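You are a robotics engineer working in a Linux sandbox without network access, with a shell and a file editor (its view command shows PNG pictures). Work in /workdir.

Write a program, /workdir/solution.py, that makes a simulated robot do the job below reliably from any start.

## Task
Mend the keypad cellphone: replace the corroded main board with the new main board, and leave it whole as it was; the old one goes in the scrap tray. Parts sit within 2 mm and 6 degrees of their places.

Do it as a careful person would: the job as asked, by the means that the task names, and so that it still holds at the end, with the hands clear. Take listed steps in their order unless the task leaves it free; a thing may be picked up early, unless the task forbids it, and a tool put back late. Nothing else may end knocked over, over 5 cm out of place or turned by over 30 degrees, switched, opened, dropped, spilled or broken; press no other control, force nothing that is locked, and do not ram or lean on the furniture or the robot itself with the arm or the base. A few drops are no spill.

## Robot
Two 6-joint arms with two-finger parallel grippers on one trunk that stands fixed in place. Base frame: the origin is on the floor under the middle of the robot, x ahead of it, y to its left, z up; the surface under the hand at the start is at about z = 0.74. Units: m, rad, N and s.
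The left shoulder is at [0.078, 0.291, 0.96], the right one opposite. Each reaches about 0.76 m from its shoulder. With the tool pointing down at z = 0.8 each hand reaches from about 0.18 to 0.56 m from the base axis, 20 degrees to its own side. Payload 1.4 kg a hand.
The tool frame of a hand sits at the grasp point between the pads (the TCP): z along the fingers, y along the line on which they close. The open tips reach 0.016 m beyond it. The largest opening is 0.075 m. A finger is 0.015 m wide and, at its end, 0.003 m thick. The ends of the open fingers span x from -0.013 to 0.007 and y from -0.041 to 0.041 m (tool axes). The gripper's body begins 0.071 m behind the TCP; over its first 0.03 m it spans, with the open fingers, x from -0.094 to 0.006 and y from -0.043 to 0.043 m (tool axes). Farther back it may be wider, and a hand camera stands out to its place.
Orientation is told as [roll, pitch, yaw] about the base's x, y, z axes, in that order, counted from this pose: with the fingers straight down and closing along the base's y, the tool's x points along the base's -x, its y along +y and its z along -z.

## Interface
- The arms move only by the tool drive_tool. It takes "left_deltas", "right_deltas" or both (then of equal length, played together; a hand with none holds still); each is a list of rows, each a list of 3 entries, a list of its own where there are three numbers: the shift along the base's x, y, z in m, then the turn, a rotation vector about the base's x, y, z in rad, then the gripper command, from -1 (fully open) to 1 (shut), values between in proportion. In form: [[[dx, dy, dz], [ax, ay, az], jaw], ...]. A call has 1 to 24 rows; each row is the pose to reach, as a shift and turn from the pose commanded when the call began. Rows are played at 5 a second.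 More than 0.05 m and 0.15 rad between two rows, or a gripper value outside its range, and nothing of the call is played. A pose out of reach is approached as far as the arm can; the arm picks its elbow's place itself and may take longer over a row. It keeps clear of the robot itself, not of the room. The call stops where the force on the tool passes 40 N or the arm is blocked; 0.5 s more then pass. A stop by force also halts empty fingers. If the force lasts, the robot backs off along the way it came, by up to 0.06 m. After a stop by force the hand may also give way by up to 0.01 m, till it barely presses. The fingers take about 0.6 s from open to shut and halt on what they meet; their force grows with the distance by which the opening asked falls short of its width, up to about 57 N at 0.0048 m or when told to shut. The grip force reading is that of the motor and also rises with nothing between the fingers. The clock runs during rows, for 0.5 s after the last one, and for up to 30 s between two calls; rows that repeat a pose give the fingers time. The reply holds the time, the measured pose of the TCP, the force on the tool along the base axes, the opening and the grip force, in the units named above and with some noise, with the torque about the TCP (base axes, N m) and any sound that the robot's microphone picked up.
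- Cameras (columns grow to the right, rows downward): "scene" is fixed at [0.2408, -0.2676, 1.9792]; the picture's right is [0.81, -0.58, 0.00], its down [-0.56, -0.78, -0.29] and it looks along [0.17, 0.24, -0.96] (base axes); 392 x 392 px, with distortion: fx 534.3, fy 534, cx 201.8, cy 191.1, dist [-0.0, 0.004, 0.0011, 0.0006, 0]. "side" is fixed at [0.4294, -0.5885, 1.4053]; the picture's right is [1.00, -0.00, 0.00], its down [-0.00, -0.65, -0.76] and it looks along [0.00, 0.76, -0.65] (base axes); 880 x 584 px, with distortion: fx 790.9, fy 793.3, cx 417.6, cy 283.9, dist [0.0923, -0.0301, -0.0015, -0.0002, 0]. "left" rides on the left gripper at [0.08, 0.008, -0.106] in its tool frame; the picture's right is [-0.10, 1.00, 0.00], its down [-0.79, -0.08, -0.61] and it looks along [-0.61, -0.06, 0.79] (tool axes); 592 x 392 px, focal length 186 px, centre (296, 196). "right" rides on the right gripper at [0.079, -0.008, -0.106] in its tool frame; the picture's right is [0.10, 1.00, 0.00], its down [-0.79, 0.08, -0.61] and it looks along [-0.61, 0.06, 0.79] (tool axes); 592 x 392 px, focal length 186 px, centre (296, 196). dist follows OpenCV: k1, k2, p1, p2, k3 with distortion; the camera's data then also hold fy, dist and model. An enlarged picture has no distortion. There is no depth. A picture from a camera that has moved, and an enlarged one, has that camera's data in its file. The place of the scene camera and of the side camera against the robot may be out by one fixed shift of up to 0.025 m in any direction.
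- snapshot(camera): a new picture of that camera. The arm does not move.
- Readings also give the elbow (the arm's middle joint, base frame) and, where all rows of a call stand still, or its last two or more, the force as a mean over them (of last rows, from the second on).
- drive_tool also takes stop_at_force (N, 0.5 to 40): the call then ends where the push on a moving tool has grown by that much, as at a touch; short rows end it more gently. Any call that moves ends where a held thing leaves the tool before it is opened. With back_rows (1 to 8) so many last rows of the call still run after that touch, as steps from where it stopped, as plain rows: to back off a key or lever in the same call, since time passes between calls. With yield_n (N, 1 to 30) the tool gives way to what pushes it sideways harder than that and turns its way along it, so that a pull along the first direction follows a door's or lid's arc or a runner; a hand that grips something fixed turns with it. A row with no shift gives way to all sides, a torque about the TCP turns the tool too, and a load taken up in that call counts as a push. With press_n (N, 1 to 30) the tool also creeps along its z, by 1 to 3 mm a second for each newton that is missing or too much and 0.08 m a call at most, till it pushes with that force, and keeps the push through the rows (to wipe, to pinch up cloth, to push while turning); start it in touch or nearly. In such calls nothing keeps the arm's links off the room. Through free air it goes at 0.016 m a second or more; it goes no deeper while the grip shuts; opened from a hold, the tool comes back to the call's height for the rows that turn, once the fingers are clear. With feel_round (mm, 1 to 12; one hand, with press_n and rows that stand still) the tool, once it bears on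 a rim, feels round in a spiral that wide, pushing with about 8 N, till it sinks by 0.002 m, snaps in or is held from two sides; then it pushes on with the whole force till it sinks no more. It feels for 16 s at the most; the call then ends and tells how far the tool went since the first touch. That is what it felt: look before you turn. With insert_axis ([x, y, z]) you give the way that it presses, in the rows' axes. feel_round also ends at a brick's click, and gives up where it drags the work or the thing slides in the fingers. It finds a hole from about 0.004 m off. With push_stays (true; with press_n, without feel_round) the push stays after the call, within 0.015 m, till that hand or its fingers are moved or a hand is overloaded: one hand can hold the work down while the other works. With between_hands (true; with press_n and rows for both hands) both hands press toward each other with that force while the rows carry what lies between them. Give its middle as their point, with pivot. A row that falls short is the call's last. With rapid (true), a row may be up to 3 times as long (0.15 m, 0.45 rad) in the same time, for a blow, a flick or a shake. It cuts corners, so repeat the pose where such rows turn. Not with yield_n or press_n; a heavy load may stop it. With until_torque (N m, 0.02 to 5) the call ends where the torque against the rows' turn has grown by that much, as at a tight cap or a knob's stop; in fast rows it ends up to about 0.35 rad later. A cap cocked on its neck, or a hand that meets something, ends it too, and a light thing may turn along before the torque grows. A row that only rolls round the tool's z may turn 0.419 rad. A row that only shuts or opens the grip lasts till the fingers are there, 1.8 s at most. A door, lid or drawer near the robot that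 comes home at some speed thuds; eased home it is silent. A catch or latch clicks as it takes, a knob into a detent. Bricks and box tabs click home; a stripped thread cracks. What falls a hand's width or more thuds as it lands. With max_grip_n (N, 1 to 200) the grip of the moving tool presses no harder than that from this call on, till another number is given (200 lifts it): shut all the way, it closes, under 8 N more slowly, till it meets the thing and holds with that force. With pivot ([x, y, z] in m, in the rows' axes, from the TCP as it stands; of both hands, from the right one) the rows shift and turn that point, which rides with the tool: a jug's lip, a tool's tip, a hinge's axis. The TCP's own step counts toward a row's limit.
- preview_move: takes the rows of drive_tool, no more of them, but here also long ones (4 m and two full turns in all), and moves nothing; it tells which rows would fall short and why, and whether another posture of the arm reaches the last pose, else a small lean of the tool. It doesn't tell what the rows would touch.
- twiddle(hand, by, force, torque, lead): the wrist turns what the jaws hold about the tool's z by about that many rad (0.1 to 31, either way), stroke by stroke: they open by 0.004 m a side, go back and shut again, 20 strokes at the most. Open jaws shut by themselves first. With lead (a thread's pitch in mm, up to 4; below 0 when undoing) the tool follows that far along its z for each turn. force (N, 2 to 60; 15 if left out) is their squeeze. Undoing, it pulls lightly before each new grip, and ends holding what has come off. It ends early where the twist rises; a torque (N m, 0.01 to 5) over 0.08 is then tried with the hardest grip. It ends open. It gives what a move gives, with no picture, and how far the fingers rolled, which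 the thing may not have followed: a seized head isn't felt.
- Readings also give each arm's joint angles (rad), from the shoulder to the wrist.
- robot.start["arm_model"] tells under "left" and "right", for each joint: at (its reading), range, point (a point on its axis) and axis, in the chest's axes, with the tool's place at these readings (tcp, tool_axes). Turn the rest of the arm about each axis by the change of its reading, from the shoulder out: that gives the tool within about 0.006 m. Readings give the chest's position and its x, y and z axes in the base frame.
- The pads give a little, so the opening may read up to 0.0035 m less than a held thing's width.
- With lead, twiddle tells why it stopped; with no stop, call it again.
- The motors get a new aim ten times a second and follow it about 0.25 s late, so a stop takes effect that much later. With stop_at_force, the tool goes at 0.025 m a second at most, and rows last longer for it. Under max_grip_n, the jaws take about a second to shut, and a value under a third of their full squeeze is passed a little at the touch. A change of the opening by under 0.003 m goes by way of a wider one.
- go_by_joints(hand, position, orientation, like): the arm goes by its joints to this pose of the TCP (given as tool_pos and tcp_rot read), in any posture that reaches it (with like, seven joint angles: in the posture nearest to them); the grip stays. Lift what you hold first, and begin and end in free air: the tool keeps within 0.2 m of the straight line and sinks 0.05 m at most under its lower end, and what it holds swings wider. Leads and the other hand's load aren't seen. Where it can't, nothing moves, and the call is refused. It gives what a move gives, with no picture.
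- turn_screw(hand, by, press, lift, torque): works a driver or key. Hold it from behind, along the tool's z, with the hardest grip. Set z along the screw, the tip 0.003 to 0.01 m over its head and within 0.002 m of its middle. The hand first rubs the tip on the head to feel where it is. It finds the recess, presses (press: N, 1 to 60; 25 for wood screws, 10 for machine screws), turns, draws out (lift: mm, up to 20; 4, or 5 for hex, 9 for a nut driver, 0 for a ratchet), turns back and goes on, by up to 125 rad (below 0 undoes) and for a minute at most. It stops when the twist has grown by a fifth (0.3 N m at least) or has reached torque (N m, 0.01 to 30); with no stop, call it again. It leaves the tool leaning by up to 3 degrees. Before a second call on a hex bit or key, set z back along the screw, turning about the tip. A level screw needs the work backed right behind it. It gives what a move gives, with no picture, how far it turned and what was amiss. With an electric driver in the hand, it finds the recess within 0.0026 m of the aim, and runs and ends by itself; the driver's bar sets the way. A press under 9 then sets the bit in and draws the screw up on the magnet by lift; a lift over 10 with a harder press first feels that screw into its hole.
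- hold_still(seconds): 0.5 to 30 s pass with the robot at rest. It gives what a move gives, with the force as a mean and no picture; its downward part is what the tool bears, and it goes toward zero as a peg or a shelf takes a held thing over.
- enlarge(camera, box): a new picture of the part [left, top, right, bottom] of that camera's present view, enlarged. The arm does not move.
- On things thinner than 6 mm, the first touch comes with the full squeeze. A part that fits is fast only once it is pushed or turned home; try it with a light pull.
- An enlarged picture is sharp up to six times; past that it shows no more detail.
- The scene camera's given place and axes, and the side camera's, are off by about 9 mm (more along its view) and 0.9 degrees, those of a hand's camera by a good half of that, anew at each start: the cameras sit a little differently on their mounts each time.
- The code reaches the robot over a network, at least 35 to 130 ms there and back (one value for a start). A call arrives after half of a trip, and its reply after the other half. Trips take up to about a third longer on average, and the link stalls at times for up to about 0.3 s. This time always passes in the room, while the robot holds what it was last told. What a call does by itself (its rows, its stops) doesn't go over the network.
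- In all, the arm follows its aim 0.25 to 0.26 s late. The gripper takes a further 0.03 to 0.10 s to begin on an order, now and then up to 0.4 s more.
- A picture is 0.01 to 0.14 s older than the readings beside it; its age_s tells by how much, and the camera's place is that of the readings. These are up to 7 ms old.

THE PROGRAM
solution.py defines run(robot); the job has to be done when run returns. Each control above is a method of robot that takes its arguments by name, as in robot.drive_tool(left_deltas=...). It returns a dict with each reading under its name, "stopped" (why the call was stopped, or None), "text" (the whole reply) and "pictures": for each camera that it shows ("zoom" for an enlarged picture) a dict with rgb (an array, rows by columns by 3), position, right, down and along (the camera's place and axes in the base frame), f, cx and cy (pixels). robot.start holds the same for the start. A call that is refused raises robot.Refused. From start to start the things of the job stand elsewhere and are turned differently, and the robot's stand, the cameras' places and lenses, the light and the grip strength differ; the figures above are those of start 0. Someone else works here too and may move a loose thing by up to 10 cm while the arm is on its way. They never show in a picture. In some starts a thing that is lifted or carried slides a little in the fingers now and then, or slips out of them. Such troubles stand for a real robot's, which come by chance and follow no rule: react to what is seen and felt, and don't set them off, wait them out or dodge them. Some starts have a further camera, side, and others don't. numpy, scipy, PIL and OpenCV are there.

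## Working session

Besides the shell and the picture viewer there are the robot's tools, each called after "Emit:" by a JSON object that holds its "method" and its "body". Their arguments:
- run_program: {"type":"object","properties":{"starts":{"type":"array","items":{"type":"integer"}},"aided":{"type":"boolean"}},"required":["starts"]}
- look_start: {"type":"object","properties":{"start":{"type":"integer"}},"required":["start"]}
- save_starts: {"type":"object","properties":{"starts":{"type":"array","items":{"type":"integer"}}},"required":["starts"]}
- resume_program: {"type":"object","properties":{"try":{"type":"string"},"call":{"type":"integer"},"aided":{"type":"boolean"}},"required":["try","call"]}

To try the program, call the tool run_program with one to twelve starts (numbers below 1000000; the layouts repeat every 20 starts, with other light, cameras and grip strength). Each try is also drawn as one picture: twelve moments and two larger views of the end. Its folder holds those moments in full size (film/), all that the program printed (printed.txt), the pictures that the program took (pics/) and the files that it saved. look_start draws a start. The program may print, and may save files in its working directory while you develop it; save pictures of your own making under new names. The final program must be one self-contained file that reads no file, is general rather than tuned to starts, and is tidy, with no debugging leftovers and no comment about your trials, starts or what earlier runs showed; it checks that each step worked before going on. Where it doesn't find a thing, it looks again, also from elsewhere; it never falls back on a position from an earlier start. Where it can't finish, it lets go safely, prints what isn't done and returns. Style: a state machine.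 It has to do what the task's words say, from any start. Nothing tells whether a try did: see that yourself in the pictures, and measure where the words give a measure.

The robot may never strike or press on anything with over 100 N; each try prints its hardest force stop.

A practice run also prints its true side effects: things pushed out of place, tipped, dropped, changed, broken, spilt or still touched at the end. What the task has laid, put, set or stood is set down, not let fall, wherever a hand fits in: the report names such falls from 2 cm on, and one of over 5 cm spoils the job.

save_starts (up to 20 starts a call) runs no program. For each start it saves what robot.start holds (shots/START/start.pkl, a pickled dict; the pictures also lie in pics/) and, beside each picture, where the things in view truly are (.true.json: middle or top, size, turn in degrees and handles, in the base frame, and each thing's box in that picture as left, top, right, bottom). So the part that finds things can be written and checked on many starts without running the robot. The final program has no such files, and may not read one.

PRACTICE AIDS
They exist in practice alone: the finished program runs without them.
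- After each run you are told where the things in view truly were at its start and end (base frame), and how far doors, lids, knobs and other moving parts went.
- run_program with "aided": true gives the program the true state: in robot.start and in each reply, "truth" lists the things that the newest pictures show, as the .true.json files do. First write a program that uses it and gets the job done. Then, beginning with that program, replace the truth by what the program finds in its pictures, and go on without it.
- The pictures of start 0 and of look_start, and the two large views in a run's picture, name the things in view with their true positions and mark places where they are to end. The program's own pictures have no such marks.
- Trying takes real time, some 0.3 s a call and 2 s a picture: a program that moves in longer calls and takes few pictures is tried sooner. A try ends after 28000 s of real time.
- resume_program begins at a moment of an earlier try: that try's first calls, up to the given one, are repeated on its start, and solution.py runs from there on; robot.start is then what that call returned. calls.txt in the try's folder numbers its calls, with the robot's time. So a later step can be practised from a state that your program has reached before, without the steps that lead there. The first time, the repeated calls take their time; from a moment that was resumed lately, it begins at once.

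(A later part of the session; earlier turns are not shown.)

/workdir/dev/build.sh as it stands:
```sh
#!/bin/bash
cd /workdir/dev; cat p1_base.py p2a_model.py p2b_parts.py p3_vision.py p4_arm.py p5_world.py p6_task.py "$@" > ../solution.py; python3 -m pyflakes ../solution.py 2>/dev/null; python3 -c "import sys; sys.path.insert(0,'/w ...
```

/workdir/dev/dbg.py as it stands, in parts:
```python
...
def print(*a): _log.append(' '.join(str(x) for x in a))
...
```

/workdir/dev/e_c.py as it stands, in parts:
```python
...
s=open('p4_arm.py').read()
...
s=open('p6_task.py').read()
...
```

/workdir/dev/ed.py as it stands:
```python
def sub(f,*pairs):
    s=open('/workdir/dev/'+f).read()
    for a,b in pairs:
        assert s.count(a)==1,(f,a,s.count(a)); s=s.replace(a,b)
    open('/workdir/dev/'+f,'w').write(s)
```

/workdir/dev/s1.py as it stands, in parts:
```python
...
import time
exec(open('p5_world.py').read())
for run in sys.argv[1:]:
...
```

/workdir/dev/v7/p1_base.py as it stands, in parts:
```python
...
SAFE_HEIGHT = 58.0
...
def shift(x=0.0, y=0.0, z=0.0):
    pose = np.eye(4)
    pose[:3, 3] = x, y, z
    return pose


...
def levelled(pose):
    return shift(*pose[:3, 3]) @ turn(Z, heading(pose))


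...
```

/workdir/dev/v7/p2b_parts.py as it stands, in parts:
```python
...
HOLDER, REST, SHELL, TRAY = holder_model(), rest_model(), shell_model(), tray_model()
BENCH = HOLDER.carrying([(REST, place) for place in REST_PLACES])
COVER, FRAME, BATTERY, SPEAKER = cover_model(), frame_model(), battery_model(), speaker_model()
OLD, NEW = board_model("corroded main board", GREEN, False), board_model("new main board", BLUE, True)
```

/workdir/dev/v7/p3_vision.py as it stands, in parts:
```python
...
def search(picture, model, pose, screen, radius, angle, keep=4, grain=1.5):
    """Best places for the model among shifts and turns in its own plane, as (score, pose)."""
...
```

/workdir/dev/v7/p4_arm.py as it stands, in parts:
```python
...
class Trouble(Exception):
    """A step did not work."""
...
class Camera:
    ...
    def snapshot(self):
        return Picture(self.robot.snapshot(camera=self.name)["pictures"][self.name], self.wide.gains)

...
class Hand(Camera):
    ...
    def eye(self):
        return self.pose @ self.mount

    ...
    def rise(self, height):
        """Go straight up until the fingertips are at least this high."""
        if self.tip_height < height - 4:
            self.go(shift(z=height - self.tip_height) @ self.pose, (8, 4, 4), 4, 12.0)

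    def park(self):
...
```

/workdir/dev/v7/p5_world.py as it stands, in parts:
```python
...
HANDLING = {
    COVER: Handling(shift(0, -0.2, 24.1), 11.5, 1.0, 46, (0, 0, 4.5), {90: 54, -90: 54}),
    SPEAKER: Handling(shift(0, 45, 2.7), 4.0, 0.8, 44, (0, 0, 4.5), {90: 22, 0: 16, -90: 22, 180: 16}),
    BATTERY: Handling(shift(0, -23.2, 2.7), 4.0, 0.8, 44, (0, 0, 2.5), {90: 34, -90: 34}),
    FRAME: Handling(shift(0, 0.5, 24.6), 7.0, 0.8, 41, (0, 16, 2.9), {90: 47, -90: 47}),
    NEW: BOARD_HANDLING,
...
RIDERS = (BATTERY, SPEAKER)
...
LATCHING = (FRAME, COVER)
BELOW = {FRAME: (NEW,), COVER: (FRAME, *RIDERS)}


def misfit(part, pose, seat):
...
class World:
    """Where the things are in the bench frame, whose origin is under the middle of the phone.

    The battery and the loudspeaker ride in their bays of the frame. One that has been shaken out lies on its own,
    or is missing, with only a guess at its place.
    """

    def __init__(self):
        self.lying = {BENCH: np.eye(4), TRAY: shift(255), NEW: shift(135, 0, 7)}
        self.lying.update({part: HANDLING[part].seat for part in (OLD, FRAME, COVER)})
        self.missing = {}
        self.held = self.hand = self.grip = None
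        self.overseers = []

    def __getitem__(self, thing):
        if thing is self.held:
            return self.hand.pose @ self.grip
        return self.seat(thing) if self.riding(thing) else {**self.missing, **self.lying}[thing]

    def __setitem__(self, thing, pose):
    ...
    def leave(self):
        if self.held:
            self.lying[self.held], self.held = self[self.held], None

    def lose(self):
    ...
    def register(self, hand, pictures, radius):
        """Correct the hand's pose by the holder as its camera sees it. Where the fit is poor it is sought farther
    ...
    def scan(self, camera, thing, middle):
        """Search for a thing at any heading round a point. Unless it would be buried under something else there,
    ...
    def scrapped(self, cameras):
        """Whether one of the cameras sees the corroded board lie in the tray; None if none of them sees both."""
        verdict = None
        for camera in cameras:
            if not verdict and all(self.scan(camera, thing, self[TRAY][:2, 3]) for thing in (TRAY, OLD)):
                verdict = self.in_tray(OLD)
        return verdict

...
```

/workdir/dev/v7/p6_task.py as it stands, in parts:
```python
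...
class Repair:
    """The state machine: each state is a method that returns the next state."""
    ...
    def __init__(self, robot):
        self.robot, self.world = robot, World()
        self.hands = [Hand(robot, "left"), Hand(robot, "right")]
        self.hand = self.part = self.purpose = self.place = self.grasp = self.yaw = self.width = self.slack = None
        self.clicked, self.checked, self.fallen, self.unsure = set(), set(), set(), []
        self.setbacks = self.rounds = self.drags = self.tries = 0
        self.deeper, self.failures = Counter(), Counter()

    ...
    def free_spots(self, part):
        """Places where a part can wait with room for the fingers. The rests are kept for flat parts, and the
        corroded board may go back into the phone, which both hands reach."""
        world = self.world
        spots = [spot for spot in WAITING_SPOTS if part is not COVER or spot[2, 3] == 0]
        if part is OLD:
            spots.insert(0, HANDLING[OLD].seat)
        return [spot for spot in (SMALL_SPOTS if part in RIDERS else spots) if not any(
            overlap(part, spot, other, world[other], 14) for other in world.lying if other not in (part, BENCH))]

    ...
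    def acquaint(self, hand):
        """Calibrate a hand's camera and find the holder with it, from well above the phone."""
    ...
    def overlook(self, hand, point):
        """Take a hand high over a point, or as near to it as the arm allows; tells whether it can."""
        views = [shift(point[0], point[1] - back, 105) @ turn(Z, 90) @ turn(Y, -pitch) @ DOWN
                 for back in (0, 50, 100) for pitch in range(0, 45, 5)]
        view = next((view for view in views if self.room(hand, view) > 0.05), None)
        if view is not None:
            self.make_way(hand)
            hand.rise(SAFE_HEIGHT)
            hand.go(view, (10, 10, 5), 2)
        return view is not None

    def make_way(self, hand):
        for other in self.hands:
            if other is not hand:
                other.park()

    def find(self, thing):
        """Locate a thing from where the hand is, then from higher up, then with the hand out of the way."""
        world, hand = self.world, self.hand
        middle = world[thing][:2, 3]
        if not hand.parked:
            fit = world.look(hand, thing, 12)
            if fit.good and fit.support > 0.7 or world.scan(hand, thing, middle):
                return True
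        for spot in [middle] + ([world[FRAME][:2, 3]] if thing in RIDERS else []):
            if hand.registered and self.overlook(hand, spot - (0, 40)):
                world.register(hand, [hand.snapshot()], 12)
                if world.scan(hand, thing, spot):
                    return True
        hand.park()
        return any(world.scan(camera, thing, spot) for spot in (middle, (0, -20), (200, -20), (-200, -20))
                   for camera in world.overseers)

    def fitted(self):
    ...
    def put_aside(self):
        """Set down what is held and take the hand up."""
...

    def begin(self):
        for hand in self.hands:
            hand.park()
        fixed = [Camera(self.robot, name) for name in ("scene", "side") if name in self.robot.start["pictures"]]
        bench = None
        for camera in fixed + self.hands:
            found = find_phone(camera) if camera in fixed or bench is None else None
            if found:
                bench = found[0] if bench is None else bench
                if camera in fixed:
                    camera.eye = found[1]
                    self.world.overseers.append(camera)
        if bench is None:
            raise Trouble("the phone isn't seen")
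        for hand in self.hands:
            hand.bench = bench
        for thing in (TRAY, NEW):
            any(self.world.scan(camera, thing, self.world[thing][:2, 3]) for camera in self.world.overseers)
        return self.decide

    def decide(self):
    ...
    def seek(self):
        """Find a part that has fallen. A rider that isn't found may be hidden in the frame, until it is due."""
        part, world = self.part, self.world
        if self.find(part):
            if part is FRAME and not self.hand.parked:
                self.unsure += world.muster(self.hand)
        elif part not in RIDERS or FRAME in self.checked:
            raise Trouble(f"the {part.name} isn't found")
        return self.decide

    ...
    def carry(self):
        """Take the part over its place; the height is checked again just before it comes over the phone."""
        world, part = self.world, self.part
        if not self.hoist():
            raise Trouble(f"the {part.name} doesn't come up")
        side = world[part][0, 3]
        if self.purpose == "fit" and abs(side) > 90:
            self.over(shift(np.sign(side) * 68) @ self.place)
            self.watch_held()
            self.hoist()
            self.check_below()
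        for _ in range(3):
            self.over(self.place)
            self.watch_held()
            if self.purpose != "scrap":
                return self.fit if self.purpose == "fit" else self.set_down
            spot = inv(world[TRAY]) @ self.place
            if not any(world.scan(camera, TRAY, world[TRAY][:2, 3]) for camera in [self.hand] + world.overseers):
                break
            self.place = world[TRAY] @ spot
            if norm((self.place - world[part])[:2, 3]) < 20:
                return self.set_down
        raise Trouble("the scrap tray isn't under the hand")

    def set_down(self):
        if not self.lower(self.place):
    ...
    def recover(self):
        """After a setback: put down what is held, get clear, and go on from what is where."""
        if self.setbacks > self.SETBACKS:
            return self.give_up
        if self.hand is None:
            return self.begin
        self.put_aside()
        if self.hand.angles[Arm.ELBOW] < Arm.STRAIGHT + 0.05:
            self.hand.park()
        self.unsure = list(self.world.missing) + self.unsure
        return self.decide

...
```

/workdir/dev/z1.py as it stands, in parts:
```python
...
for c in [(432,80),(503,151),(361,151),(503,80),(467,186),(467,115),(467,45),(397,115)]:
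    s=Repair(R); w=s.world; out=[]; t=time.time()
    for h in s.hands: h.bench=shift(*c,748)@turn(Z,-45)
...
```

```bash
cd /workdir/dev; python3 - <<'EOF'
import glob,re
for d in sorted(glob.glob('/workdir/runs/0[23]*')):
    try: L=open(d+'/log.txt').read().splitlines()
    except: continue
    if int(d.split('/')[-1][:3])<26: continue
    state=''; prev=''
    for i,l in enumerate(L):
        if l.startswith('#'): prev,state=state,l.split()[2]
        if 'NOT SEEN' in l and state in('APPROACH','REACH','CARRY','FIT','SETTLE') and prev not in('SEEK','RECOVER'):
            n=L[i+1] if i+1<len(L) else ''
            print(d.split('/')[-1],state,re.sub(' +',' ',l)[:62],'|',re.sub(' +',' ',n)[:75])
EOF
```

```text
026_start42 REACH  #173 look old b0.76/157 p0.58/69 [ 1.2 2.6 -0.8 -0.4 -0.5 -1. |  #178 look old b0.78/156 p0.59/62 [ 1.2 2.6 -0.8 -0.4 -0.5 -1.1] tool [ 0.4
026_start42 REACH  #178 look old b0.78/156 p0.59/62 [ 1.2 2.6 -0.8 -0.4 -0.5 -1. | #178 t=194 GRIP old scrap
026_start42 CARRY  #185 look old b0.82/174 p0.55/51 [-0.3 0.5 13.3 -0.3 0.2 -0.8 |  #186 look old b0.83/169 p0.44/72 [-0.3 0.5 13.3 -0.3 0.2 -0.8] tool [-0.9 
026_start42 CARRY  #186 look old b0.83/169 p0.44/72 [-0.3 0.5 13.3 -0.3 0.2 -0.8 |  #189 look old b0.00/0 p0.67/63 [251.8 -10.9 41.9 0.6 0.3 -13.6] tool [-0.2
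026_start44 CARRY  #129 look old b0.65/138 p0.56/66 [-1.6 -2.3 14.2 -0.6 0.6 1.9 |  #130 look old b0.64/135 p0.53/63 [-1.7 -2.3 14.2 -0.7 0.7 1.9] tool [ 1.7 
026_start44 CARRY  #130 look old b0.64/135 p0.53/63 [-1.7 -2.3 14.2 -0.7 0.7 1.9 |  #133 look old b0.00/0 p0.73/87 [252. -5.6 40.5 -0.7 -0.6 -0.6] tool [ 1.8 
026_start46 CARRY  #56 look cover b0.78/154 p0.53/90 [-0.1 0.6 22.1 -0.4 0. -0.1 |  #57 look cover b0.80/158 p0.56/104 [-0.1 0.6 22.2 -0.4 0. -0.1] tool [ 0.2
026_start46 CARRY  #57 look cover b0.80/158 p0.56/104 [-0.1 0.6 22.2 -0.4 0. -0. |  #61 look cover b0.80/120 p0.69/128 [-190.6 6. 46.4 0.6 0.3 0.1] tool [ 0.1
026_start46 REACH  #160 look old b0.82/172 p0.56/67 [ 0.3 1.8 -0.2 0. -0.2 -0. ] |  #164 look old b0.72/127 p0.52/53 [ 0.3 1.8 -0.2 0. -0.2 -0. ] tool [-0.2 1
026_start46 REACH  #164 look old b0.72/127 p0.52/53 [ 0.3 1.8 -0.2 0. -0.2 -0. ] | #164 t=194 GRIP old scrap
026_start46 CARRY  #474 look cover b0.84/166 p0.51/92 [ 1.5 -2.2 24.9 0.2 0. -0. |  #475 look cover b0.84/166 p0.56/104 [ 1.5 -2.2 24.9 0.2 -0. -0. ] tool [0.
026_start46 CARRY  #475 look cover b0.84/166 p0.56/104 [ 1.5 -2.2 24.9 0.2 -0. - | carry: the back cover isn't seen in the fingers
026_start46 CARRY  #525 look cover b0.84/163 p0.51/89 [-0.2 -0.5 23.2 -0. -0.1 0 |  #526 look cover b0.84/166 p0.53/99 [-0.1 -0.5 23.2 -0. -0.1 0.3] tool [0.1
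026_start46 CARRY  #526 look cover b0.84/166 p0.53/99 [-0.1 -0.5 23.2 -0. -0.1 0 | carry: the back cover isn't seen in the fingers
026_start46 CARRY  #580 look cover b0.86/154 p0.56/100 [ 0.6 -0.2 24.7 0.6 -0.1  |  #581 look cover b0.86/157 p0.57/109 [ 0.6 -0.2 24.7 0.5 -0.1 0. ] tool [ 0
026_start46 CARRY  #581 look cover b0.86/157 p0.57/109 [ 0.6 -0.2 24.7 0.5 -0.1  | carry: the back cover isn't seen in the fingers
026_start51 CARRY  #123 look old b0.80/178 p0.44/42 [ 0.6 0.4 14.1 -0.8 -0.3 -1. |  #124 look old b0.81/173 p0.43/40 [ 0.6 0.4 14.1 -0.8 -0.3 -1.2] tool [-0.6
026_start51 CARRY  #124 look old b0.81/173 p0.43/40 [ 0.6 0.4 14.1 -0.8 -0.3 -1. |  #127 look old b0.00/0 p0.58/52 [227.4 6.5 42.1 0.4 0.2 -7.9] tool [-0.6 19
026_start51 CARRY  #127 look old b0.00/0 p0.58/52 [227.4 6.5 42.1 0.4 0.2 -7.9]  |  #128 look old b0.00/0 p0.59/53 [227.4 6.5 42.1 0.4 0.2 -7.9] tool [-0.6 19
026_start51 CARRY  #128 look old b0.00/0 p0.59/53 [227.4 6.5 42.1 0.4 0.2 -7.9]  |  #130 scan right tray True 0.99/67 [239.6 6.4 0. 0. 0. -8. ]
026_start53 CARRY  #111 look old b0.81/170 p0.52/49 [-0.2 -1.9 11.6 -0.9 0. -0.3 |  #112 look old b0.81/169 p0.47/45 [-0.2 -1.9 11.6 -0.9 0.1 -0.3] tool [-0.3
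026_start53 CARRY  #112 look old b0.81/169 p0.47/45 [-0.2 -1.9 11.6 -0.9 0.1 -0. |  #115 look old b0.85/176 p0.45/40 [ 0.1 -1.1 17.5 0.2 0.2 -0.5] tool [-0.3 
026_start53 CARRY  #115 look old b0.85/176 p0.45/40 [ 0.1 -1.1 17.5 0.2 0.2 -0.5 |  #116 look old b0.87/181 p0.48/45 [ 0.1 -1.1 17.5 0.2 0.2 -0.5] tool [-0.3 
026_start53 CARRY  #116 look old b0.87/181 p0.48/45 [ 0.1 -1.1 17.5 0.2 0.2 -0.5 |  #119 look old b0.00/0 p0.68/61 [250.1 -5.5 42. 0.5 0.2 0.5] tool [-0.1 19.
027_start54 APPROACH  #264 look cover b0.74/170 p0.00/0 [-190.2 7.8 -1. 0.6 -0.4 0. |  #266 scan left cover True 0.99/106 [-278.3 43.4 0.1 0.2 0.1 5.9]
029_start60 CARRY  #491 look frame b0.77/174 p0.59/64 [ 1.5 -0.5 16.4 0.4 -0.4 0 |  #492 look frame b0.76/180 p0.64/69 [ 1.9 9.5 15.7 3. -0.2 -0.2] tool [-0.1
029_start60 APPROACH  #523 look bat b0.65/119 p0.00/0 [-138.2 -110.6 -0.8 0.1 -0.6  |  #525 scan left bat True 1.00/52 [-189.5 -89.1 -3. -1.8 1.1 4.8]
029_start66 CARRY  #163 look frame b0.79/178 p0.50/48 [-108.7 -1.6 43.9 0.5 -0.6 |  #165 look frame b0.76/173 p0.51/49 [-108.6 -1.5 43.8 0.5 -0.5 -0.2] tool [
029_start66 CARRY  #165 look frame b0.76/173 p0.51/49 [-108.6 -1.5 43.8 0.5 -0.5 | #165 t=155 SET_DOWN frame clear
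029_start66 CARRY  #312 look frame b0.81/198 p0.59/56 [-111.9 -0.7 39.4 -0.2 0.4 |  #314 look frame b0.78/193 p0.50/46 [-111.9 -0.6 39.4 -0.2 0.4 0.1] tool [ 
029_start66 CARRY  #314 look frame b0.78/193 p0.50/46 [-111.9 -0.6 39.4 -0.2 0.4 | carry: the inner frame isn't seen in the fingers
029_start66 CARRY  #357 look frame b0.81/204 p0.58/54 [-108.5 -1.1 40.1 -0.2 -0. |  #359 look frame b0.80/197 p0.59/56 [-108.4 -1. 40.1 -0.2 -0. -0.4] tool [ 
029_start66 CARRY  #359 look frame b0.80/197 p0.59/56 [-108.4 -1. 40.1 -0.2 -0.  | carry: the inner frame isn't seen in the fingers
030_start58 APPROACH  #135 look cover b0.79/121 p0.04/8 [ -23.8 -1.2 -15.9 14.6 -5. |  #137 scan left cover False 0.52/38 [ -23.8 -1.4 8.2 14.6 -5.6 -173.4]
030_start58 REACH  #217 look frame b0.83/115 p0.33/92 [-107.5 -2.6 17.9 -1.4 18. | reach: the inner frame is lost from sight
030_start58 APPROACH  #340 look cover b0.77/191 p0.02/4 [-98.4 -0.6 5.5 4.8 0.9 5.5 |  #342 scan left cover True 0.68/141 [-127.9 -25.2 7.8 10.9 -2.5 -157.2]
030_start58 REACH  #411 look cover b0.78/200 p0.59/111 [-128.4 -45.5 9. 2.1 -13. |  #415 look cover b0.76/191 p0.59/112 [-128.4 -45.5 9. 2.1 -13.3 22. ] tool 
030_start58 REACH  #415 look cover b0.76/191 p0.59/112 [-128.4 -45.5 9. 2.1 -13. |  #418 look cover b0.76/188 p0.58/107 [-128.4 -45.5 9. 2.1 -13.3 22. ] tool 
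030_start58 REACH  #418 look cover b0.76/188 p0.58/107 [-128.4 -45.5 9. 2.1 -13. | #418 t=527 GRIP cover clear
030_start58 CARRY  #426 look cover b0.82/208 p0.53/84 [-128.9 -42.7 49.2 1.1 -0. |  #428 look cover b0.84/214 p0.52/83 [-128.9 -42.7 49.2 1.1 -0.1 21.9] tool 
030_start58 CARRY  #428 look cover b0.84/214 p0.52/83 [-128.9 -42.7 49.2 1.1 -0. |  #432 look cover b0.00/0 p0.51/81 [-258.3 11.1 46.1 1.1 -1.6 0.6] tool [-0.
030_start58 CARRY  #432 look cover b0.00/0 p0.51/81 [-258.3 11.1 46.1 1.1 -1.6 0 |  #433 look cover b0.00/0 p0.50/80 [-258.3 11.1 46.1 1.1 -1.6 0.6] tool [-0.
030_start58 CARRY  #433 look cover b0.00/0 p0.50/80 [-258.3 11.1 46.1 1.1 -1.6 0 | #433 t=542 SET_DOWN cover clear
030_start58 APPROACH  #455 look frame b0.80/176 p0.01/3 [-129.5 -25.8 8.2 -1.7 -9.4 |  #457 scan left frame False 0.47/44 [-129.5 -25.8 8.2 -1.7 -9.4 22.5]
030_start58 APPROACH  #471 look cover b0.82/181 p0.29/48 [-269.3 2.8 30.5 -0.4 0.7  |  #473 scan left cover False 0.52/98 [-269.3 2.8 30.5 -0.4 0.7 -0.9]
031_start55 APPROACH  #341 look cover b0.74/148 p0.02/4 [-189.3 6.4 -1.1 0.1 -0.6 0 |  #343 scan left cover True 0.92/97 [-160.3 -77.4 -3.5 1.6 -1.9 -0.3]
031_start56 CARRY  #316 look new b0.91/78 p0.12/22 [124.3 -9.9 37.9 -0.2 0.3 -3. |  #318 look new b0.91/78 p0.78/138 [120.9 1. 33.5 0.8 -17.9 -2.9] tool [ 1.5
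031_start66 REACH  #203 look old b0.00/0 p0.54/62 [-264.5 9. 4.3 0. -0.9 -0.4] t |  #205 look old b0.00/0 p0.49/51 [-264.5 9. 4.3 0. -0.9 -0.4] tool [-1.5 17.
031_start66 REACH  #205 look old b0.00/0 p0.49/51 [-264.5 9. 4.3 0. -0.9 -0.4] t | #205 t=226 GRIP old scrap
032_start52 REACH  #145 look old b0.76/116 p0.59/60 [ 0.3 2.4 -0.8 0.1 0. -0.1]  | #145 t=154 GRIP old scrap
033_start102 APPROACH  #180 look old b0.00/0 p0.30/39 [256. -5.4 8.1 9.2 -1.1 -13.7] |  #182 scan right old True 0.81/89 [256.7 -5.9 -1.1 1. -0.3 -14. ]
033_start122 APPROACH  #198 look old b0.00/0 p0.33/41 [254.4 -6.4 9.8 10.3 -1.4 -13. |  #200 scan right old True 0.87/105 [254.7 -5.8 0.8 1.2 -0.2 -13.7]
033_start62 APPROACH  #198 look old b0.00/0 p0.37/55 [251.8 -1.5 9.4 9.9 -1.3 -12.9 |  #200 scan right old True 0.83/103 [252. -0.1 1.6 1.1 -0.2 -13. ]
033_start86 APPROACH  #306 look cover b0.73/170 p0.00/0 [-189.5 6.1 -0.1 0.2 -0.3 0 |  #308 scan left cover True 1.00/104 [-258.8 41.7 -1.6 -0.1 -0.3 2.3]
033_start91 CARRY  #122 look old b0.85/156 p0.57/53 [-1.2 -1.9 11.1 -0.4 0.2 -0. |  #123 look old b0.84/154 p0.56/53 [-1.3 -1.9 11.1 -0.4 0.1 -0.2] tool [-0.1
033_start91 CARRY  #123 look old b0.84/154 p0.56/53 [-1.3 -1.9 11.1 -0.4 0.1 -0. |  #125 look old b0.89/210 p0.55/51 [-1.3 -0.9 18.4 0.3 0.2 -0.2] tool [-0.1 
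033_start91 CARRY  #125 look old b0.89/210 p0.55/51 [-1.3 -0.9 18.4 0.3 0.2 -0.2 |  #126 look old b0.91/213 p0.51/48 [-1.3 -0.9 18.4 0.3 0.2 -0.2] tool [-0.1 
033_start91 CARRY  #126 look old b0.91/213 p0.51/48 [-1.3 -0.9 18.4 0.3 0.2 -0.2 |  #130 look old b0.00/0 p0.65/59 [228.3 4.2 41.5 0.3 0.3 -7.7] tool [-0.3 19
033_start93 APPROACH  #124 look frame b0.70/181 p0.57/160 [-46.1 0.2 9.9 -0.1 -32.8 |  #126 scan left frame True 0.60/164 [-44.6 -0.1 12.3 -0.2 -34.8 -0.2]
033_start93 APPROACH  #382 look spk b0.77/230 p0.23/19 [ 40.4 -61.8 38.1 -51.3 -9.3 |  #384 scan left spk False 0.63/19 [ 40.8 -16.6 64.9 -50.5 -9.4 153.8]
033_start93 APPROACH  #401 look spk b0.76/230 p0.21/18 [ 40.3 -62.5 37.9 -51.4 -8.4 |  #403 scan left spk False 0.35/25 [ 40.6 -17.2 64.7 -50.6 -8.5 154.5]
033_start93 APPROACH  #419 look spk b0.79/239 p0.20/16 [ 40.5 -62. 38.1 -51.9 -8.8  |  #421 scan left spk False 0.64/27 [ 40.9 -16.8 65. -51. -8.9 155. ]
033_start93 APPROACH  #439 look spk b0.77/236 p0.20/16 [ 40.7 -61.8 38.2 -52. -8.6  |  #440 scan left spk False 0.88/24 [ 41.1 -16.5 65. -51.2 -8.7 155.4]
033_start93 APPROACH  #456 look spk b0.76/232 p0.17/14 [ 41. -61.2 38.4 -52.1 -8.4  |  #458 scan left spk False 0.41/28 [ 41.4 -16. 65.2 -51.3 -8.6 155.9]
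033_start93 APPROACH  #474 look spk b0.76/230 p0.15/12 [ 41.2 -60.9 38.6 -52.3 -8.2 |  #476 scan left spk False 0.57/26 [ 41.6 -15.7 65.4 -51.5 -8.3 156.5]
033_start93 APPROACH  #492 look spk b0.77/236 p0.16/13 [ 41.4 -60.7 38.7 -52.6 -7.7 |  #494 scan left spk False 0.74/25 [ 41.7 -15.4 65.5 -51.7 -7.8 157.2]
033_start93 APPROACH  #510 look spk b0.76/230 p0.20/16 [ 41.7 -60.1 39. -52.8 -7.3  |  #512 scan left spk False 0.37/27 [ 42. -14.8 65.8 -51.9 -7.4 158. ]
033_start93 APPROACH  #528 look spk b0.80/250 p0.18/15 [ 41.8 -59.9 39.1 -53. -7.2  |  #530 scan left spk False 0.50/20 [ 42.2 -14.6 65.9 -52.2 -7.3 158.6]
033_start93 APPROACH  #550 look spk b0.87/252 p0.00/0 [ 40.4 -59.3 38. 35.6 -24.1 - |  #552 scan left spk False 0.40/40 [ 40.7 -14. 64.9 35.2 -23.6 -105.9]
033_start93 APPROACH  #569 look spk b0.85/251 p0.11/9 [ 40.4 -59.3 38.1 35.6 -24.2  |  #571 scan left spk False 0.42/36 [ 40.8 -14.1 64.9 35.2 -23.6 -105.8]
033_start93 APPROACH  #589 look spk b0.86/251 p0.11/9 [ 40.5 -59.4 38.1 35.6 -24.2  |  #591 scan left spk False 0.46/38 [ 40.9 -14.1 65. 35.2 -23.6 -105.8]
033_start93 APPROACH  #608 look spk b0.85/247 p0.11/9 [ 40.6 -59.3 38.2 35.6 -24.2  |  #610 scan left spk False 0.46/39 [ 41. -14.1 65. 35.2 -23.6 -105.8]
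033_start93 APPROACH  #627 look spk b0.81/238 p0.00/0 [ 40.7 -59.4 38.2 35.5 -24.2  |  #629 scan left spk False 0.42/41 [ 41. -14.1 65.1 35.2 -23.6 -105.8]
033_start93 APPROACH  #646 look spk b0.85/252 p0.00/0 [ 40.7 -59.4 38.3 35.5 -24.2  |  #648 scan left spk False 0.50/49 [ 41.1 -14.2 65.1 35.1 -23.7 -105.7]
033_start93 APPROACH  #665 look spk b0.84/248 p0.00/0 [ 40.8 -59.4 38.4 35.5 -24.2  |  #667 scan left spk False 0.47/46 [ 41.2 -14.2 65.2 35.1 -23.7 -105.7]
033_start93 APPROACH  #684 look spk b0.87/253 p0.00/0 [ 40.9 -59.4 38.4 35.5 -24.2  |  #686 scan left spk False 0.43/35 [ 41.2 -14.2 65.2 35.1 -23.6 -105.7]
033_start93 APPROACH  #703 look spk b0.87/258 p0.00/0 [ 40.9 -59.5 38.4 35.5 -24.2  |  #705 scan left spk False 0.41/40 [ 41.3 -14.2 65.3 35.1 -23.6 -105.8]
033_start93 APPROACH  #723 look spk b0.87/253 p0.00/0 [ 41. -59.6 38.5 35.5 -24.2 - |  #725 scan left spk False 0.45/38 [ 41.3 -14.3 65.3 35.1 -23.7 -105.7]
033_start93 APPROACH  #742 look spk b0.86/252 p0.12/10 [ 41. -59.6 38.5 35.5 -24.2  |  #744 scan left spk False 0.45/38 [ 41.4 -14.3 65.4 35.1 -23.6 -105.7]
033_start93 APPROACH  #760 look spk b0.85/244 p0.00/0 [ 41.1 -59.6 38.6 35.5 -24.2  |  #762 scan left spk False 0.46/39 [ 41.4 -14.3 65.4 35.1 -23.6 -105.8]
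033_start93 APPROACH  #779 look spk b0.88/256 p0.00/0 [ 41.1 -59.7 38.6 35.5 -24.2  |  #781 scan left spk False 0.43/36 [ 41.5 -14.4 65.4 35.1 -23.6 -105.8]
033_start93 APPROACH  #798 look spk b0.87/249 p0.00/0 [ 41.2 -59.6 38.7 35.5 -24.2  |  #800 scan left spk False 1.00/17 [ 41.6 -14.4 65.5 35.2 -23.6 -105.8]
033_start93 APPROACH  #817 look spk b0.86/249 p0.00/0 [ 41.2 -59.8 38.7 35.5 -24.2  |  #819 scan left spk False 0.48/47 [ 41.6 -14.5 65.5 35.1 -23.6 -105.8]
033_start93 APPROACH  #837 look spk b0.85/243 p0.00/0 [ 41.3 -59.8 38.7 35.5 -24.2  |  #839 scan left spk False 0.45/38 [ 41.7 -14.5 65.6 35.1 -23.7 -105.8]
033_start93 APPROACH  #856 look spk b0.89/259 p0.11/9 [ 41.4 -59.8 38.8 35.5 -24.2  |  #858 scan left spk False 0.51/50 [ 41.7 -14.5 65.6 35.1 -23.7 -105.7]
033_start93 APPROACH  #875 look spk b0.84/239 p0.00/0 [ 41.4 -59.9 38.8 35.5 -24.2  |  #877 scan left spk False 0.51/50 [ 41.8 -14.6 65.7 35.1 -23.6 -105.8]
033_start93 APPROACH  #894 look spk b0.88/256 p0.00/0 [ 41.5 -59.9 38.9 35.5 -24.2  |  #896 scan left spk False 0.45/44 [ 41.8 -14.6 65.7 35.2 -23.6 -105.8]
033_start93 APPROACH  #913 look spk b0.85/251 p0.00/0 [ 41.5 -59.9 38.9 35.5 -24.2  |  #915 scan left spk False 0.44/37 [ 41.9 -14.7 65.7 35.1 -23.6 -105.8]
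033_start93 APPROACH  #932 look spk b0.86/252 p0.00/0 [ 41.6 -59.9 39. 35.5 -24.2 - |  #934 scan left spk False 0.49/41 [ 42. -14.7 65.8 35.1 -23.6 -105.8]
033_start93 APPROACH  #951 look spk b0.87/249 p0.00/0 [ 41.7 -60. 39. 35.5 -24.2 -1 |  #953 scan left spk False 0.45/38 [ 42. -14.7 65.8 35.1 -23.6 -105.8]
033_start93 APPROACH  #970 look spk b0.89/256 p0.00/0 [ 41.7 -60. 39.1 35.5 -24.2 - |  #972 scan left spk False 0.51/50 [ 42.1 -14.7 65.9 35.1 -23.6 -105.8]
033_start93 APPROACH  #990 look spk b0.84/242 p0.11/9 [ 41.8 -60. 39.1 35.5 -24.2 - |  #992 scan left spk False 0.42/41 [ 42.1 -14.8 65.9 35.1 -23.6 -105.8]
033_start93 APPROACH  #1009 look spk b0.84/247 p0.00/0 [ 41.8 -60.1 39.1 35.5 -24.2 |  #1011 scan left spk False 0.42/41 [ 42.2 -14.8 66. 35.1 -23.6 -105.7]
033_start93 APPROACH  #1028 look spk b0.88/257 p0.00/0 [ 41.9 -60.1 39.2 35.5 -24.2 |  #1030 scan left spk False 0.43/43 [ 42.3 -14.9 66. 35.1 -23.6 -105.7]
033_start93 APPROACH  #1048 look spk b0.87/249 p0.00/0 [ 41.9 -60.2 39.2 35.5 -24.2 |  #1050 scan left spk False 0.41/40 [ 42.3 -14.9 66.1 35.1 -23.6 -105.8]
033_start93 APPROACH  #1068 look spk b0.87/247 p0.00/0 [ 42. -60.2 39.3 35.5 -24.2  |  #1070 scan left spk False 0.44/37 [ 42.4 -14.9 66.1 35.1 -23.6 -105.8]
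033_start93 APPROACH  #1088 look spk b0.85/229 p0.00/0 [ 42. -60.2 39.3 35.6 -24.1  |  #1090 scan left spk False 0.49/48 [ 42.4 -15. 66.1 35.2 -23.6 -105.8]
033_start93 APPROACH  #1107 look spk b0.84/239 p0.00/0 [ 42.2 -60.2 39.4 35.5 -24.2 |  #1109 scan left spk False 0.47/40 [ 42.5 -15. 66.2 35.2 -23.6 -105.8]
033_start93 APPROACH  #1125 look spk b0.86/246 p0.11/9 [ 42.3 -60.3 39.5 35.5 -24.2 |  #1126 scan left spk False 0.93/21 [ 42.6 -15.1 66.3 35.1 -23.6 -105.8]
033_start93 APPROACH  #1143 look spk b0.85/247 p0.00/0 [ 42.4 -60.4 39.5 35.5 -24.2 |  #1145 scan left spk False 0.44/37 [ 42.7 -15.1 66.4 35.1 -23.6 -105.7]
033_start93 APPROACH  #1162 look spk b0.90/237 p0.00/0 [ 42.5 -60.4 39.6 35.5 -24.2 |  #1164 scan left spk False 0.48/40 [ 42.8 -15.2 66.4 35.1 -23.7 -105.7]
033_start93 APPROACH  #1181 look spk b0.86/248 p0.00/0 [ 42.5 -60.6 39.7 35.5 -24.2 |  #1183 scan left spk False 0.47/40 [ 42.9 -15.3 66.5 35.2 -23.6 -105.8]
033_start93 APPROACH  #1200 look spk b0.87/250 p0.11/9 [ 42.7 -60.6 39.8 35.5 -24.2 |  #1202 scan left spk False 0.78/23 [ 43.1 -15.4 66.6 35.1 -23.6 -105.8]
033_start93 APPROACH  #1219 look spk b0.85/247 p0.00/0 [ 42.8 -60.7 39.9 35.5 -24.2 |  #1221 scan left spk False 0.43/42 [ 43.2 -15.5 66.7 35.1 -23.6 -105.8]
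033_start93 APPROACH  #1238 look spk b0.86/238 p0.00/0 [ 43. -60.8 40. 35.5 -24.2 - |  #1240 scan left spk False 0.46/38 [ 43.3 -15.6 66.8 35.1 -23.6 -105.8]
033_start93 APPROACH  #1257 look spk b0.88/229 p0.00/0 [ 43.1 -60.9 40.1 35.5 -24.2 |  #1259 scan left spk False 0.43/43 [ 43.5 -15.6 66.9 35.1 -23.6 -105.8]
033_start93 APPROACH  #1276 look spk b0.86/228 p0.00/0 [ 43.2 -61. 40.2 35.5 -24.2  |  #1278 scan left spk False 0.46/39 [ 43.6 -15.7 67. 35.1 -23.7 -105.8]
033_start93 APPROACH  #1296 look spk b0.87/240 p0.00/0 [ 43.4 -61.1 40.3 35.5 -24.2 |  #1298 scan left spk False 0.46/39 [ 43.7 -15.8 67.1 35.1 -23.6 -105.8]
033_start93 APPROACH  #1315 look spk b0.84/219 p0.00/0 [ 43.5 -61.2 40.4 35.5 -24.2 |  #1317 scan left spk False 0.46/38 [ 43.9 -15.9 67.2 35.1 -23.6 -105.8]
033_start93 APPROACH  #1334 look spk b0.86/237 p0.00/0 [ 43.7 -61.2 40.5 35.5 -24.2 |  #1336 scan left spk False 0.52/51 [ 44. -16. 67.3 35.1 -23.6 -105.8]
033_start93 APPROACH  #1354 look spk b0.85/235 p0.00/0 [ 43.8 -61.3 40.6 35.5 -24.2 |  #1356 scan left spk False 0.53/52 [ 44.2 -16. 67.4 35.1 -23.6 -105.8]
033_start93 APPROACH  #1373 look spk b0.86/241 p0.00/0 [ 43.9 -61.4 40.7 35.5 -24.2 |  #1375 scan left spk False 0.49/48 [ 44.3 -16.1 67.5 35.1 -23.6 -105.8]
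033_start93 APPROACH  #1393 look spk b0.85/232 p0.00/0 [ 44. -61.5 40.8 35.5 -24.2  |  #1395 scan left spk False 0.58/24 [ 44.4 -16.2 67.6 35.1 -23.6 -105.8]
033_start93 APPROACH  #1412 look spk b0.85/233 p0.00/0 [ 44.1 -61.6 40.9 35.6 -24.1 |  #1414 scan left spk False 0.46/39 [ 44.5 -16.4 67.7 35.2 -23.6 -105.9]
033_start93 APPROACH  #1431 look spk b0.86/223 p0.00/0 [ 44.3 -61.7 41. 35.6 -24.1  |  #1433 scan left spk False 0.47/39 [ 44.6 -16.5 67.8 35.2 -23.6 -105.9]
033_start93 APPROACH  #1450 look spk b0.83/221 p0.00/0 [ 44.4 -61.9 41.1 35.6 -24.1 |  #1452 scan left spk False 0.45/38 [ 44.8 -16.6 67.9 35.2 -23.6 -106. ]
033_start93 APPROACH  #1469 look spk b0.86/238 p0.00/0 [ 44.6 -62. 41.2 35.6 -24.1  |  #1471 scan left spk False 0.50/49 [ 44.9 -16.7 68. 35.2 -23.6 -106. ]
033_start93 APPROACH  #1488 look spk b0.86/226 p0.00/0 [ 44.7 -62.1 41.3 35.6 -24.1 |  #1490 scan left spk False 0.50/49 [ 45.1 -16.8 68.1 35.2 -23.6 -106. ]
033_start93 APPROACH  #1507 look spk b0.87/237 p0.00/0 [ 44.9 -62.2 41.5 35.6 -24.1 |  #1509 scan left spk False 0.47/47 [ 45.3 -16.9 68.2 35.2 -23.6 -106. ]
033_start93 APPROACH  #1527 look spk b0.88/239 p0.11/9 [ 45. -62.3 41.6 35.6 -24.1  |  #1529 scan left spk False 0.39/35 [ 45.4 -17. 68.3 35.2 -23.6 -106. ]
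033_start93 APPROACH  #1546 look spk b0.85/233 p0.00/0 [ 45.2 -62.3 41.7 35.6 -24.1 |  #1548 scan left spk False 0.45/38 [ 45.6 -17. 68.5 35.2 -23.6 -105.9]
033_start93 APPROACH  #1564 look spk b0.79/236 p0.83/41 [ 42.9 -57.4 35.7 65.7 -48. |  #1566 scan left spk True 0.67/57 [ 42. -11. 63.4 73.7 -54.2 -87.4]
033_start93 APPROACH  #1592 look spk b0.87/269 p0.00/0 [ 40.4 -59.3 38. 35.6 -24.2  |  #1594 scan left spk False 0.65/28 [ 40.7 -14.1 64.9 35.2 -23.6 -105.9]
034_start76 CARRY  #115 look old b0.84/182 p0.58/55 [ 1. -0.4 13.5 -0.2 -0.1 -0. |  #116 look old b0.80/183 p0.60/57 [ 1.2 0.5 12.9 -0.6 0.2 -0.2] tool [-0.2 
```

```bash
cd /workdir/dev; cat > /tmp/e.py <<'EOF'
from ed import sub
sub('p5_world.py',('''            self.lying[self.held], self.held = self[self.held], None
''','''            self.lying[self.held], self.held = levelled(self[self.held]), None
'''))
EOF
PYTHONPATH=. python3 /tmp/e.py; cat > mg.py <<'EOF'
# margins of the fits per state and part
import glob,re,sys,collections,numpy as np
S=collections.defaultdict(list); C=[]
for a in sys.argv[1:]:
  for d in sorted(glob.glob(f'/workdir/runs/{a}*')):
    state=''; seen=collections.defaultdict(lambda:9)
    for l in open(d+'/log.txt'):
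        if l.startswith('#'): w=l.split(); state=w[2][:3]; pur=w[4] if len(w)>4 else ''
        m=re.search(r'look (\w+) b([\d.]+)/(\d+) p([\d.]+)/(\d+)',l)
        if m: k=(m[1],pur,state); seen[k]=min(seen[k],float(m[4])); 
        if m and int(m[3]): k=('bench',pur,''); seen[k]=min(seen[k],float(m[2]))
        m=re.search(r'scan (\w+) (\w+) \w+ ([\d.]+)',l)
        if m: k=(m[2],m[1],'scan'); seen[k]=min(seen[k],float(m[3]))
        m=re.search(r'calibrate (\w+) .* ([\d.]+)/',l)
        if m: k=('cal',m[1],''); seen[k]=min(seen[k],float(m[2]))
    for k,v in seen.items(): S[k].append((v,d.split('start')[-1]))
for k in sorted(S):
    v=sorted(S[k]); 
    if v[0][0]<0.78: print(*k,len(v),'med',np.median([a for a,b in v]).round(2),' '.join(f'{a}({b})' for a,b in v[:3]))
EOF
python3 mg.py 028 034
```

```text
bench clear  24 med 0.7 0.66(64) 0.67(79) 0.67(85)
bench fit  24 med 0.66 0.5(72) 0.59(69) 0.62(62)
bench scrap  24 med 0.8 0.68(72) 0.69(62) 0.7(66)
cal left  24 med 0.92 0.75(61) 0.82(73) 0.83(78)
frame fit CAR 24 med 0.83 0.75(64) 0.78(66) 0.78(72)
new fit APP 24 med 0.84 0.75(66) 0.76(75) 0.79(64)
new fit CAR 24 med 0.78 0.73(61) 0.73(72) 0.74(73)
new fit FIT 24 med 0.86 0.71(72) 0.73(71) 0.78(73)
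new fit GRI 24 med 0.81 0.69(72) 0.77(71) 0.78(66)
new fit REA 24 med 0.78 0.72(62) 0.73(77) 0.74(75)
new fit SET 24 med 0.9 0.74(72) 0.76(71) 0.79(62)
old scrap CAR 24 med 0.86 0.58(76) 0.62(66) 0.65(72)
old scrap GRI 24 med 0.87 0.7(71) 0.72(66) 0.72(72)
old scrap REA 24 med 0.83 0.64(62) 0.66(66) 0.67(69)
tray scene scan 24 med 0.87 0.62(77) 0.7(62) 0.73(63)
```

```bash
cd /workdir/dev; python3 - <<'EOF'
import glob,re
for d in sorted(glob.glob('/workdir/runs/028*')+glob.glob('/workdir/runs/034*')):
    out=[]
    for l in open(d+'/log.txt'):
        if l.startswith('#'): w=l.split(); state=w[2][:3]+':'+(w[3] if len(w)>3 else '')
        m=re.search(r'#(\d+) look (\w+) b([\d.]+)/(\d+) ',l)
        if m and int(m[4]) and (float(m[3])<0.65 or int(m[4])<=80) and state[:3] in('FIT','SET','CAR') and 'fit' in w: out.append(f'{state}#{m[1]} {m[3]}/{m[4]}')
    if out: print(d[-11:],*out[:6],len(out))
EOF
```

```text
028_start62 CAR:new#170 0.99/52 CAR:new#179 0.62/146 FIT:new#197 0.64/107 SET:new#199 0.62/104 4
028_start67 CAR:cover#283 0.64/135 1
034_start72 CAR:new#183 0.57/134 CAR:new#187 0.59/177 2
034_start73 CAR:new#162 1.00/39 FIT:new#174 0.64/141 2
034_start74 CAR:cover#278 0.63/172 1
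034_start76 CAR:new#176 1.00/55 1
034_start79 CAR:new#163 1.00/35 1
034_start85 CAR:cover#270 0.63/176 1
```

```bash
cd /workdir/dev; python3 - <<'EOF'
import glob,re,collections
n=collections.Counter()
for d in sorted(glob.glob('/workdir/runs/027*48')+glob.glob('/workdir/runs/03[0-3]*')):
    T=open(d+'/log.txt').read()
    for p in ('inner frame','back cover','corroded main board','new main board'): n[p]+=T.count(p+' slipped')
    m=set(re.findall(r"muster \[('[^\]]*)\]",T))
    if m or 'Not in place' in T: print(d[-11:],T.count('inner frame slipped'),m,'FAIL' if 'Not in place' in T else 'ok',T.count('\n#'))
print(n)
EOF
```

```text
027_start48 1 {"'spk'"} ok 78
030_start58 0 {"'spk'"} FAIL 91
030_start62 0 set() FAIL 124
031_start62 0 set() FAIL 137
031_start64 1 {"'spk'"} ok 60
031_start66 2 {"'spk'"} ok 75
031_start71 2 {"'spk'"} ok 67
032_start46 1 {"'spk'"} ok 60
032_start62 0 set() FAIL 452
033_start52 1 {"'spk'"} ok 78
033_start82 1 {"'spk'"} ok 60
033_start93 1 {"'spk'"} FAIL 116
Counter({'back cover': 35, 'inner frame': 25, 'corroded main board': 17, 'new main board': 12})
```

```bash
cd /workdir/dev; cat > /tmp/e.py <<'EOF'
from ed import sub
sub('p5_world.py',('''    The battery and the loudspeaker ride in their bays of the frame. One that has been shaken out lies on its own,
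    or is missing, with only a guess at its place.
    """

    def __init__(self):
        self.lying = {BENCH: np.eye(4), TRAY: shift(255), NEW: shift(135, 0, 7)}
        self.lying.update({part: HANDLING[part].seat for part in (OLD, FRAME, COVER)})
        self.missing = {}
''','''    The battery and the loudspeaker ride in their bays of the frame; one that has been shaken out lies on its own.
    A missing thing has yet to be found, and its pose only tells where the search begins.
    """

    def __init__(self):
        self.lying = {BENCH: np.eye(4), **{part: HANDLING[part].seat for part in (OLD, FRAME, COVER)}}
        self.missing = {thing: shift(*MAT_AREAS[0]) for thing in (NEW, TRAY)}
'''),('''BELOW = {FRAME: (NEW,), COVER: (FRAME, *RIDERS)}
''','''BELOW = {FRAME: (NEW,), COVER: (FRAME, *RIDERS)}
MAT_AREAS = np.array([(200, -20), (0, -20), (-200, -20)])
'''))
sub('p6_task.py',('''        self.hand = self.part = self.purpose = self.place = self.grasp = self.yaw = self.width = self.slack = None
        self.clicked, self.checked, self.fallen, self.unsure = set(), set(), set(), []
        self.setbacks = self.rounds = self.drags = self.tries = 0
''','''        self.hand = self.part = self.purpose = self.place = self.grasp = None
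        self.yaw = self.width = self.slack = self.setbacks = self.rounds = self.drags = self.tries = 0
        self.clicked, self.checked, self.fallen, self.unsure = set(), set(), set(), list(self.world.missing)
'''),('''    def make_way(self, hand):
        for other in self.hands:
            if other is not hand:
                other.park()

    def find(self, thing):
        """Locate a thing from where the hand is, then from higher up, then with the hand out of the way."""
''','''    def park_hands(self, but=None):
        for hand in self.hands:
            if hand is not but:
                hand.park()

    def survey(self, hand, thing, spot):
        """Search for a thing with a hand high over a spot."""
        if not hand.registered:
            self.acquaint(hand)
        if not self.overlook(hand, spot - (0, 40)):
            return False
        self.world.register(hand, [hand.snapshot()], 12)
        return self.world.scan(hand, thing, spot)

    def find(self, thing):
        """Locate a thing from where the hand is, then from higher up, then with the fixed cameras, and at last with
        each hand over its side of the mat."""
'''),('''        for spot in [middle] + ([world[FRAME][:2, 3]] if thing in RIDERS else []):
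            if hand.registered and self.overlook(hand, spot - (0, 40)):
                world.register(hand, [hand.snapshot()], 12)
                if world.scan(hand, thing, spot):
                    return True
        hand.park()
        return any(world.scan(camera, thing, spot) for spot in (middle, (0, -20), (200, -20), (-200, -20))
                   for camera in world.overseers)
''','''        spots = [middle, world[FRAME][:2, 3]] if thing in RIDERS else [middle]
        if hand.registered and any(self.survey(hand, thing, spot) for spot in spots):
            return True
        self.park_hands()
        if any(world.scan(camera, thing, spot) for spot in (middle, *MAT_AREAS) for camera in world.overseers):
            return True
        left, right = self.hands
        return any(self.survey(right if spot[0] > 0 else left, thing, spot) for spot in MAT_AREAS)
'''),('''            self.make_way(hand)
            hand.rise(SAFE_HEIGHT)
''','''            self.park_hands(but=hand)
            hand.rise(SAFE_HEIGHT)
'''),('''        self.make_way(hand)
        if not hand.registered:
''','''        self.park_hands(but=hand)
        if not hand.registered:
'''),('''    def begin(self):
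        for hand in self.hands:
            hand.park()
''','''    def begin(self):
        """Take the hands out of the view and find the phone."""
        self.park_hands()
'''),('''        for thing in (TRAY, NEW):
            any(self.world.scan(camera, thing, self.world[thing][:2, 3]) for camera in self.world.overseers)
        return self.decide
''','''        self.hand = self.hands[0]
        return self.decide
'''),('''        """Find a part that has fallen. A rider that isn't found may be hidden in the frame, until it is due."""
''','''        """Find a thing whose place is unsure. A rider that isn't found may be hidden in the frame, until it is due."""
'''),('''                return self.set_down
        raise Trouble("the scrap tray isn't under the hand")
''','''                return self.set_down
        self.unsure.append(TRAY)
        raise Trouble("the scrap tray isn't under the hand")
'''),('''        world, hand = self.world, self.hand
        hand.park()
        verdict =''','''        world, hand = self.world, self.hand
        self.park_hands()
        verdict ='''),('''        world = self.world
        for hand in self.hands:
            hand.park()
        if world.scrapped(world.overseers) is False:
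''','''        self.park_hands()
        if self.world.scrapped(self.world.overseers) is False:
'''),('''            self.put_aside()
            self.hand.park()


def run''','''            self.put_aside()
            self.park_hands()


def run'''))
sub('z1.py',("s=Repair(R); w=s.world;","s=Repair(R); w=s.world; w[TRAY]=shift(255); w[NEW]=shift(135,0,7);"))
EOF
PYTHONPATH=. python3 /tmp/e.py; grep -n "make_way" p*.py dbg.py; cat > x7.py <<'EOF'

# experiment: the fixed cameras find neither tray nor new board until the cover is off
_sc=World.scan
def _sc2(w,c,t,m):
    if not isinstance(c,Hand) and t in w.missing and t in (TRAY,NEW): return False
    return _sc(w,c,t,m)
World.scan=_sc2
EOF
./build.sh dbg.py x7.py; awk 'length>120' p[1-6]_*.py p2?_*.py | head
```

```text
(no output)
```

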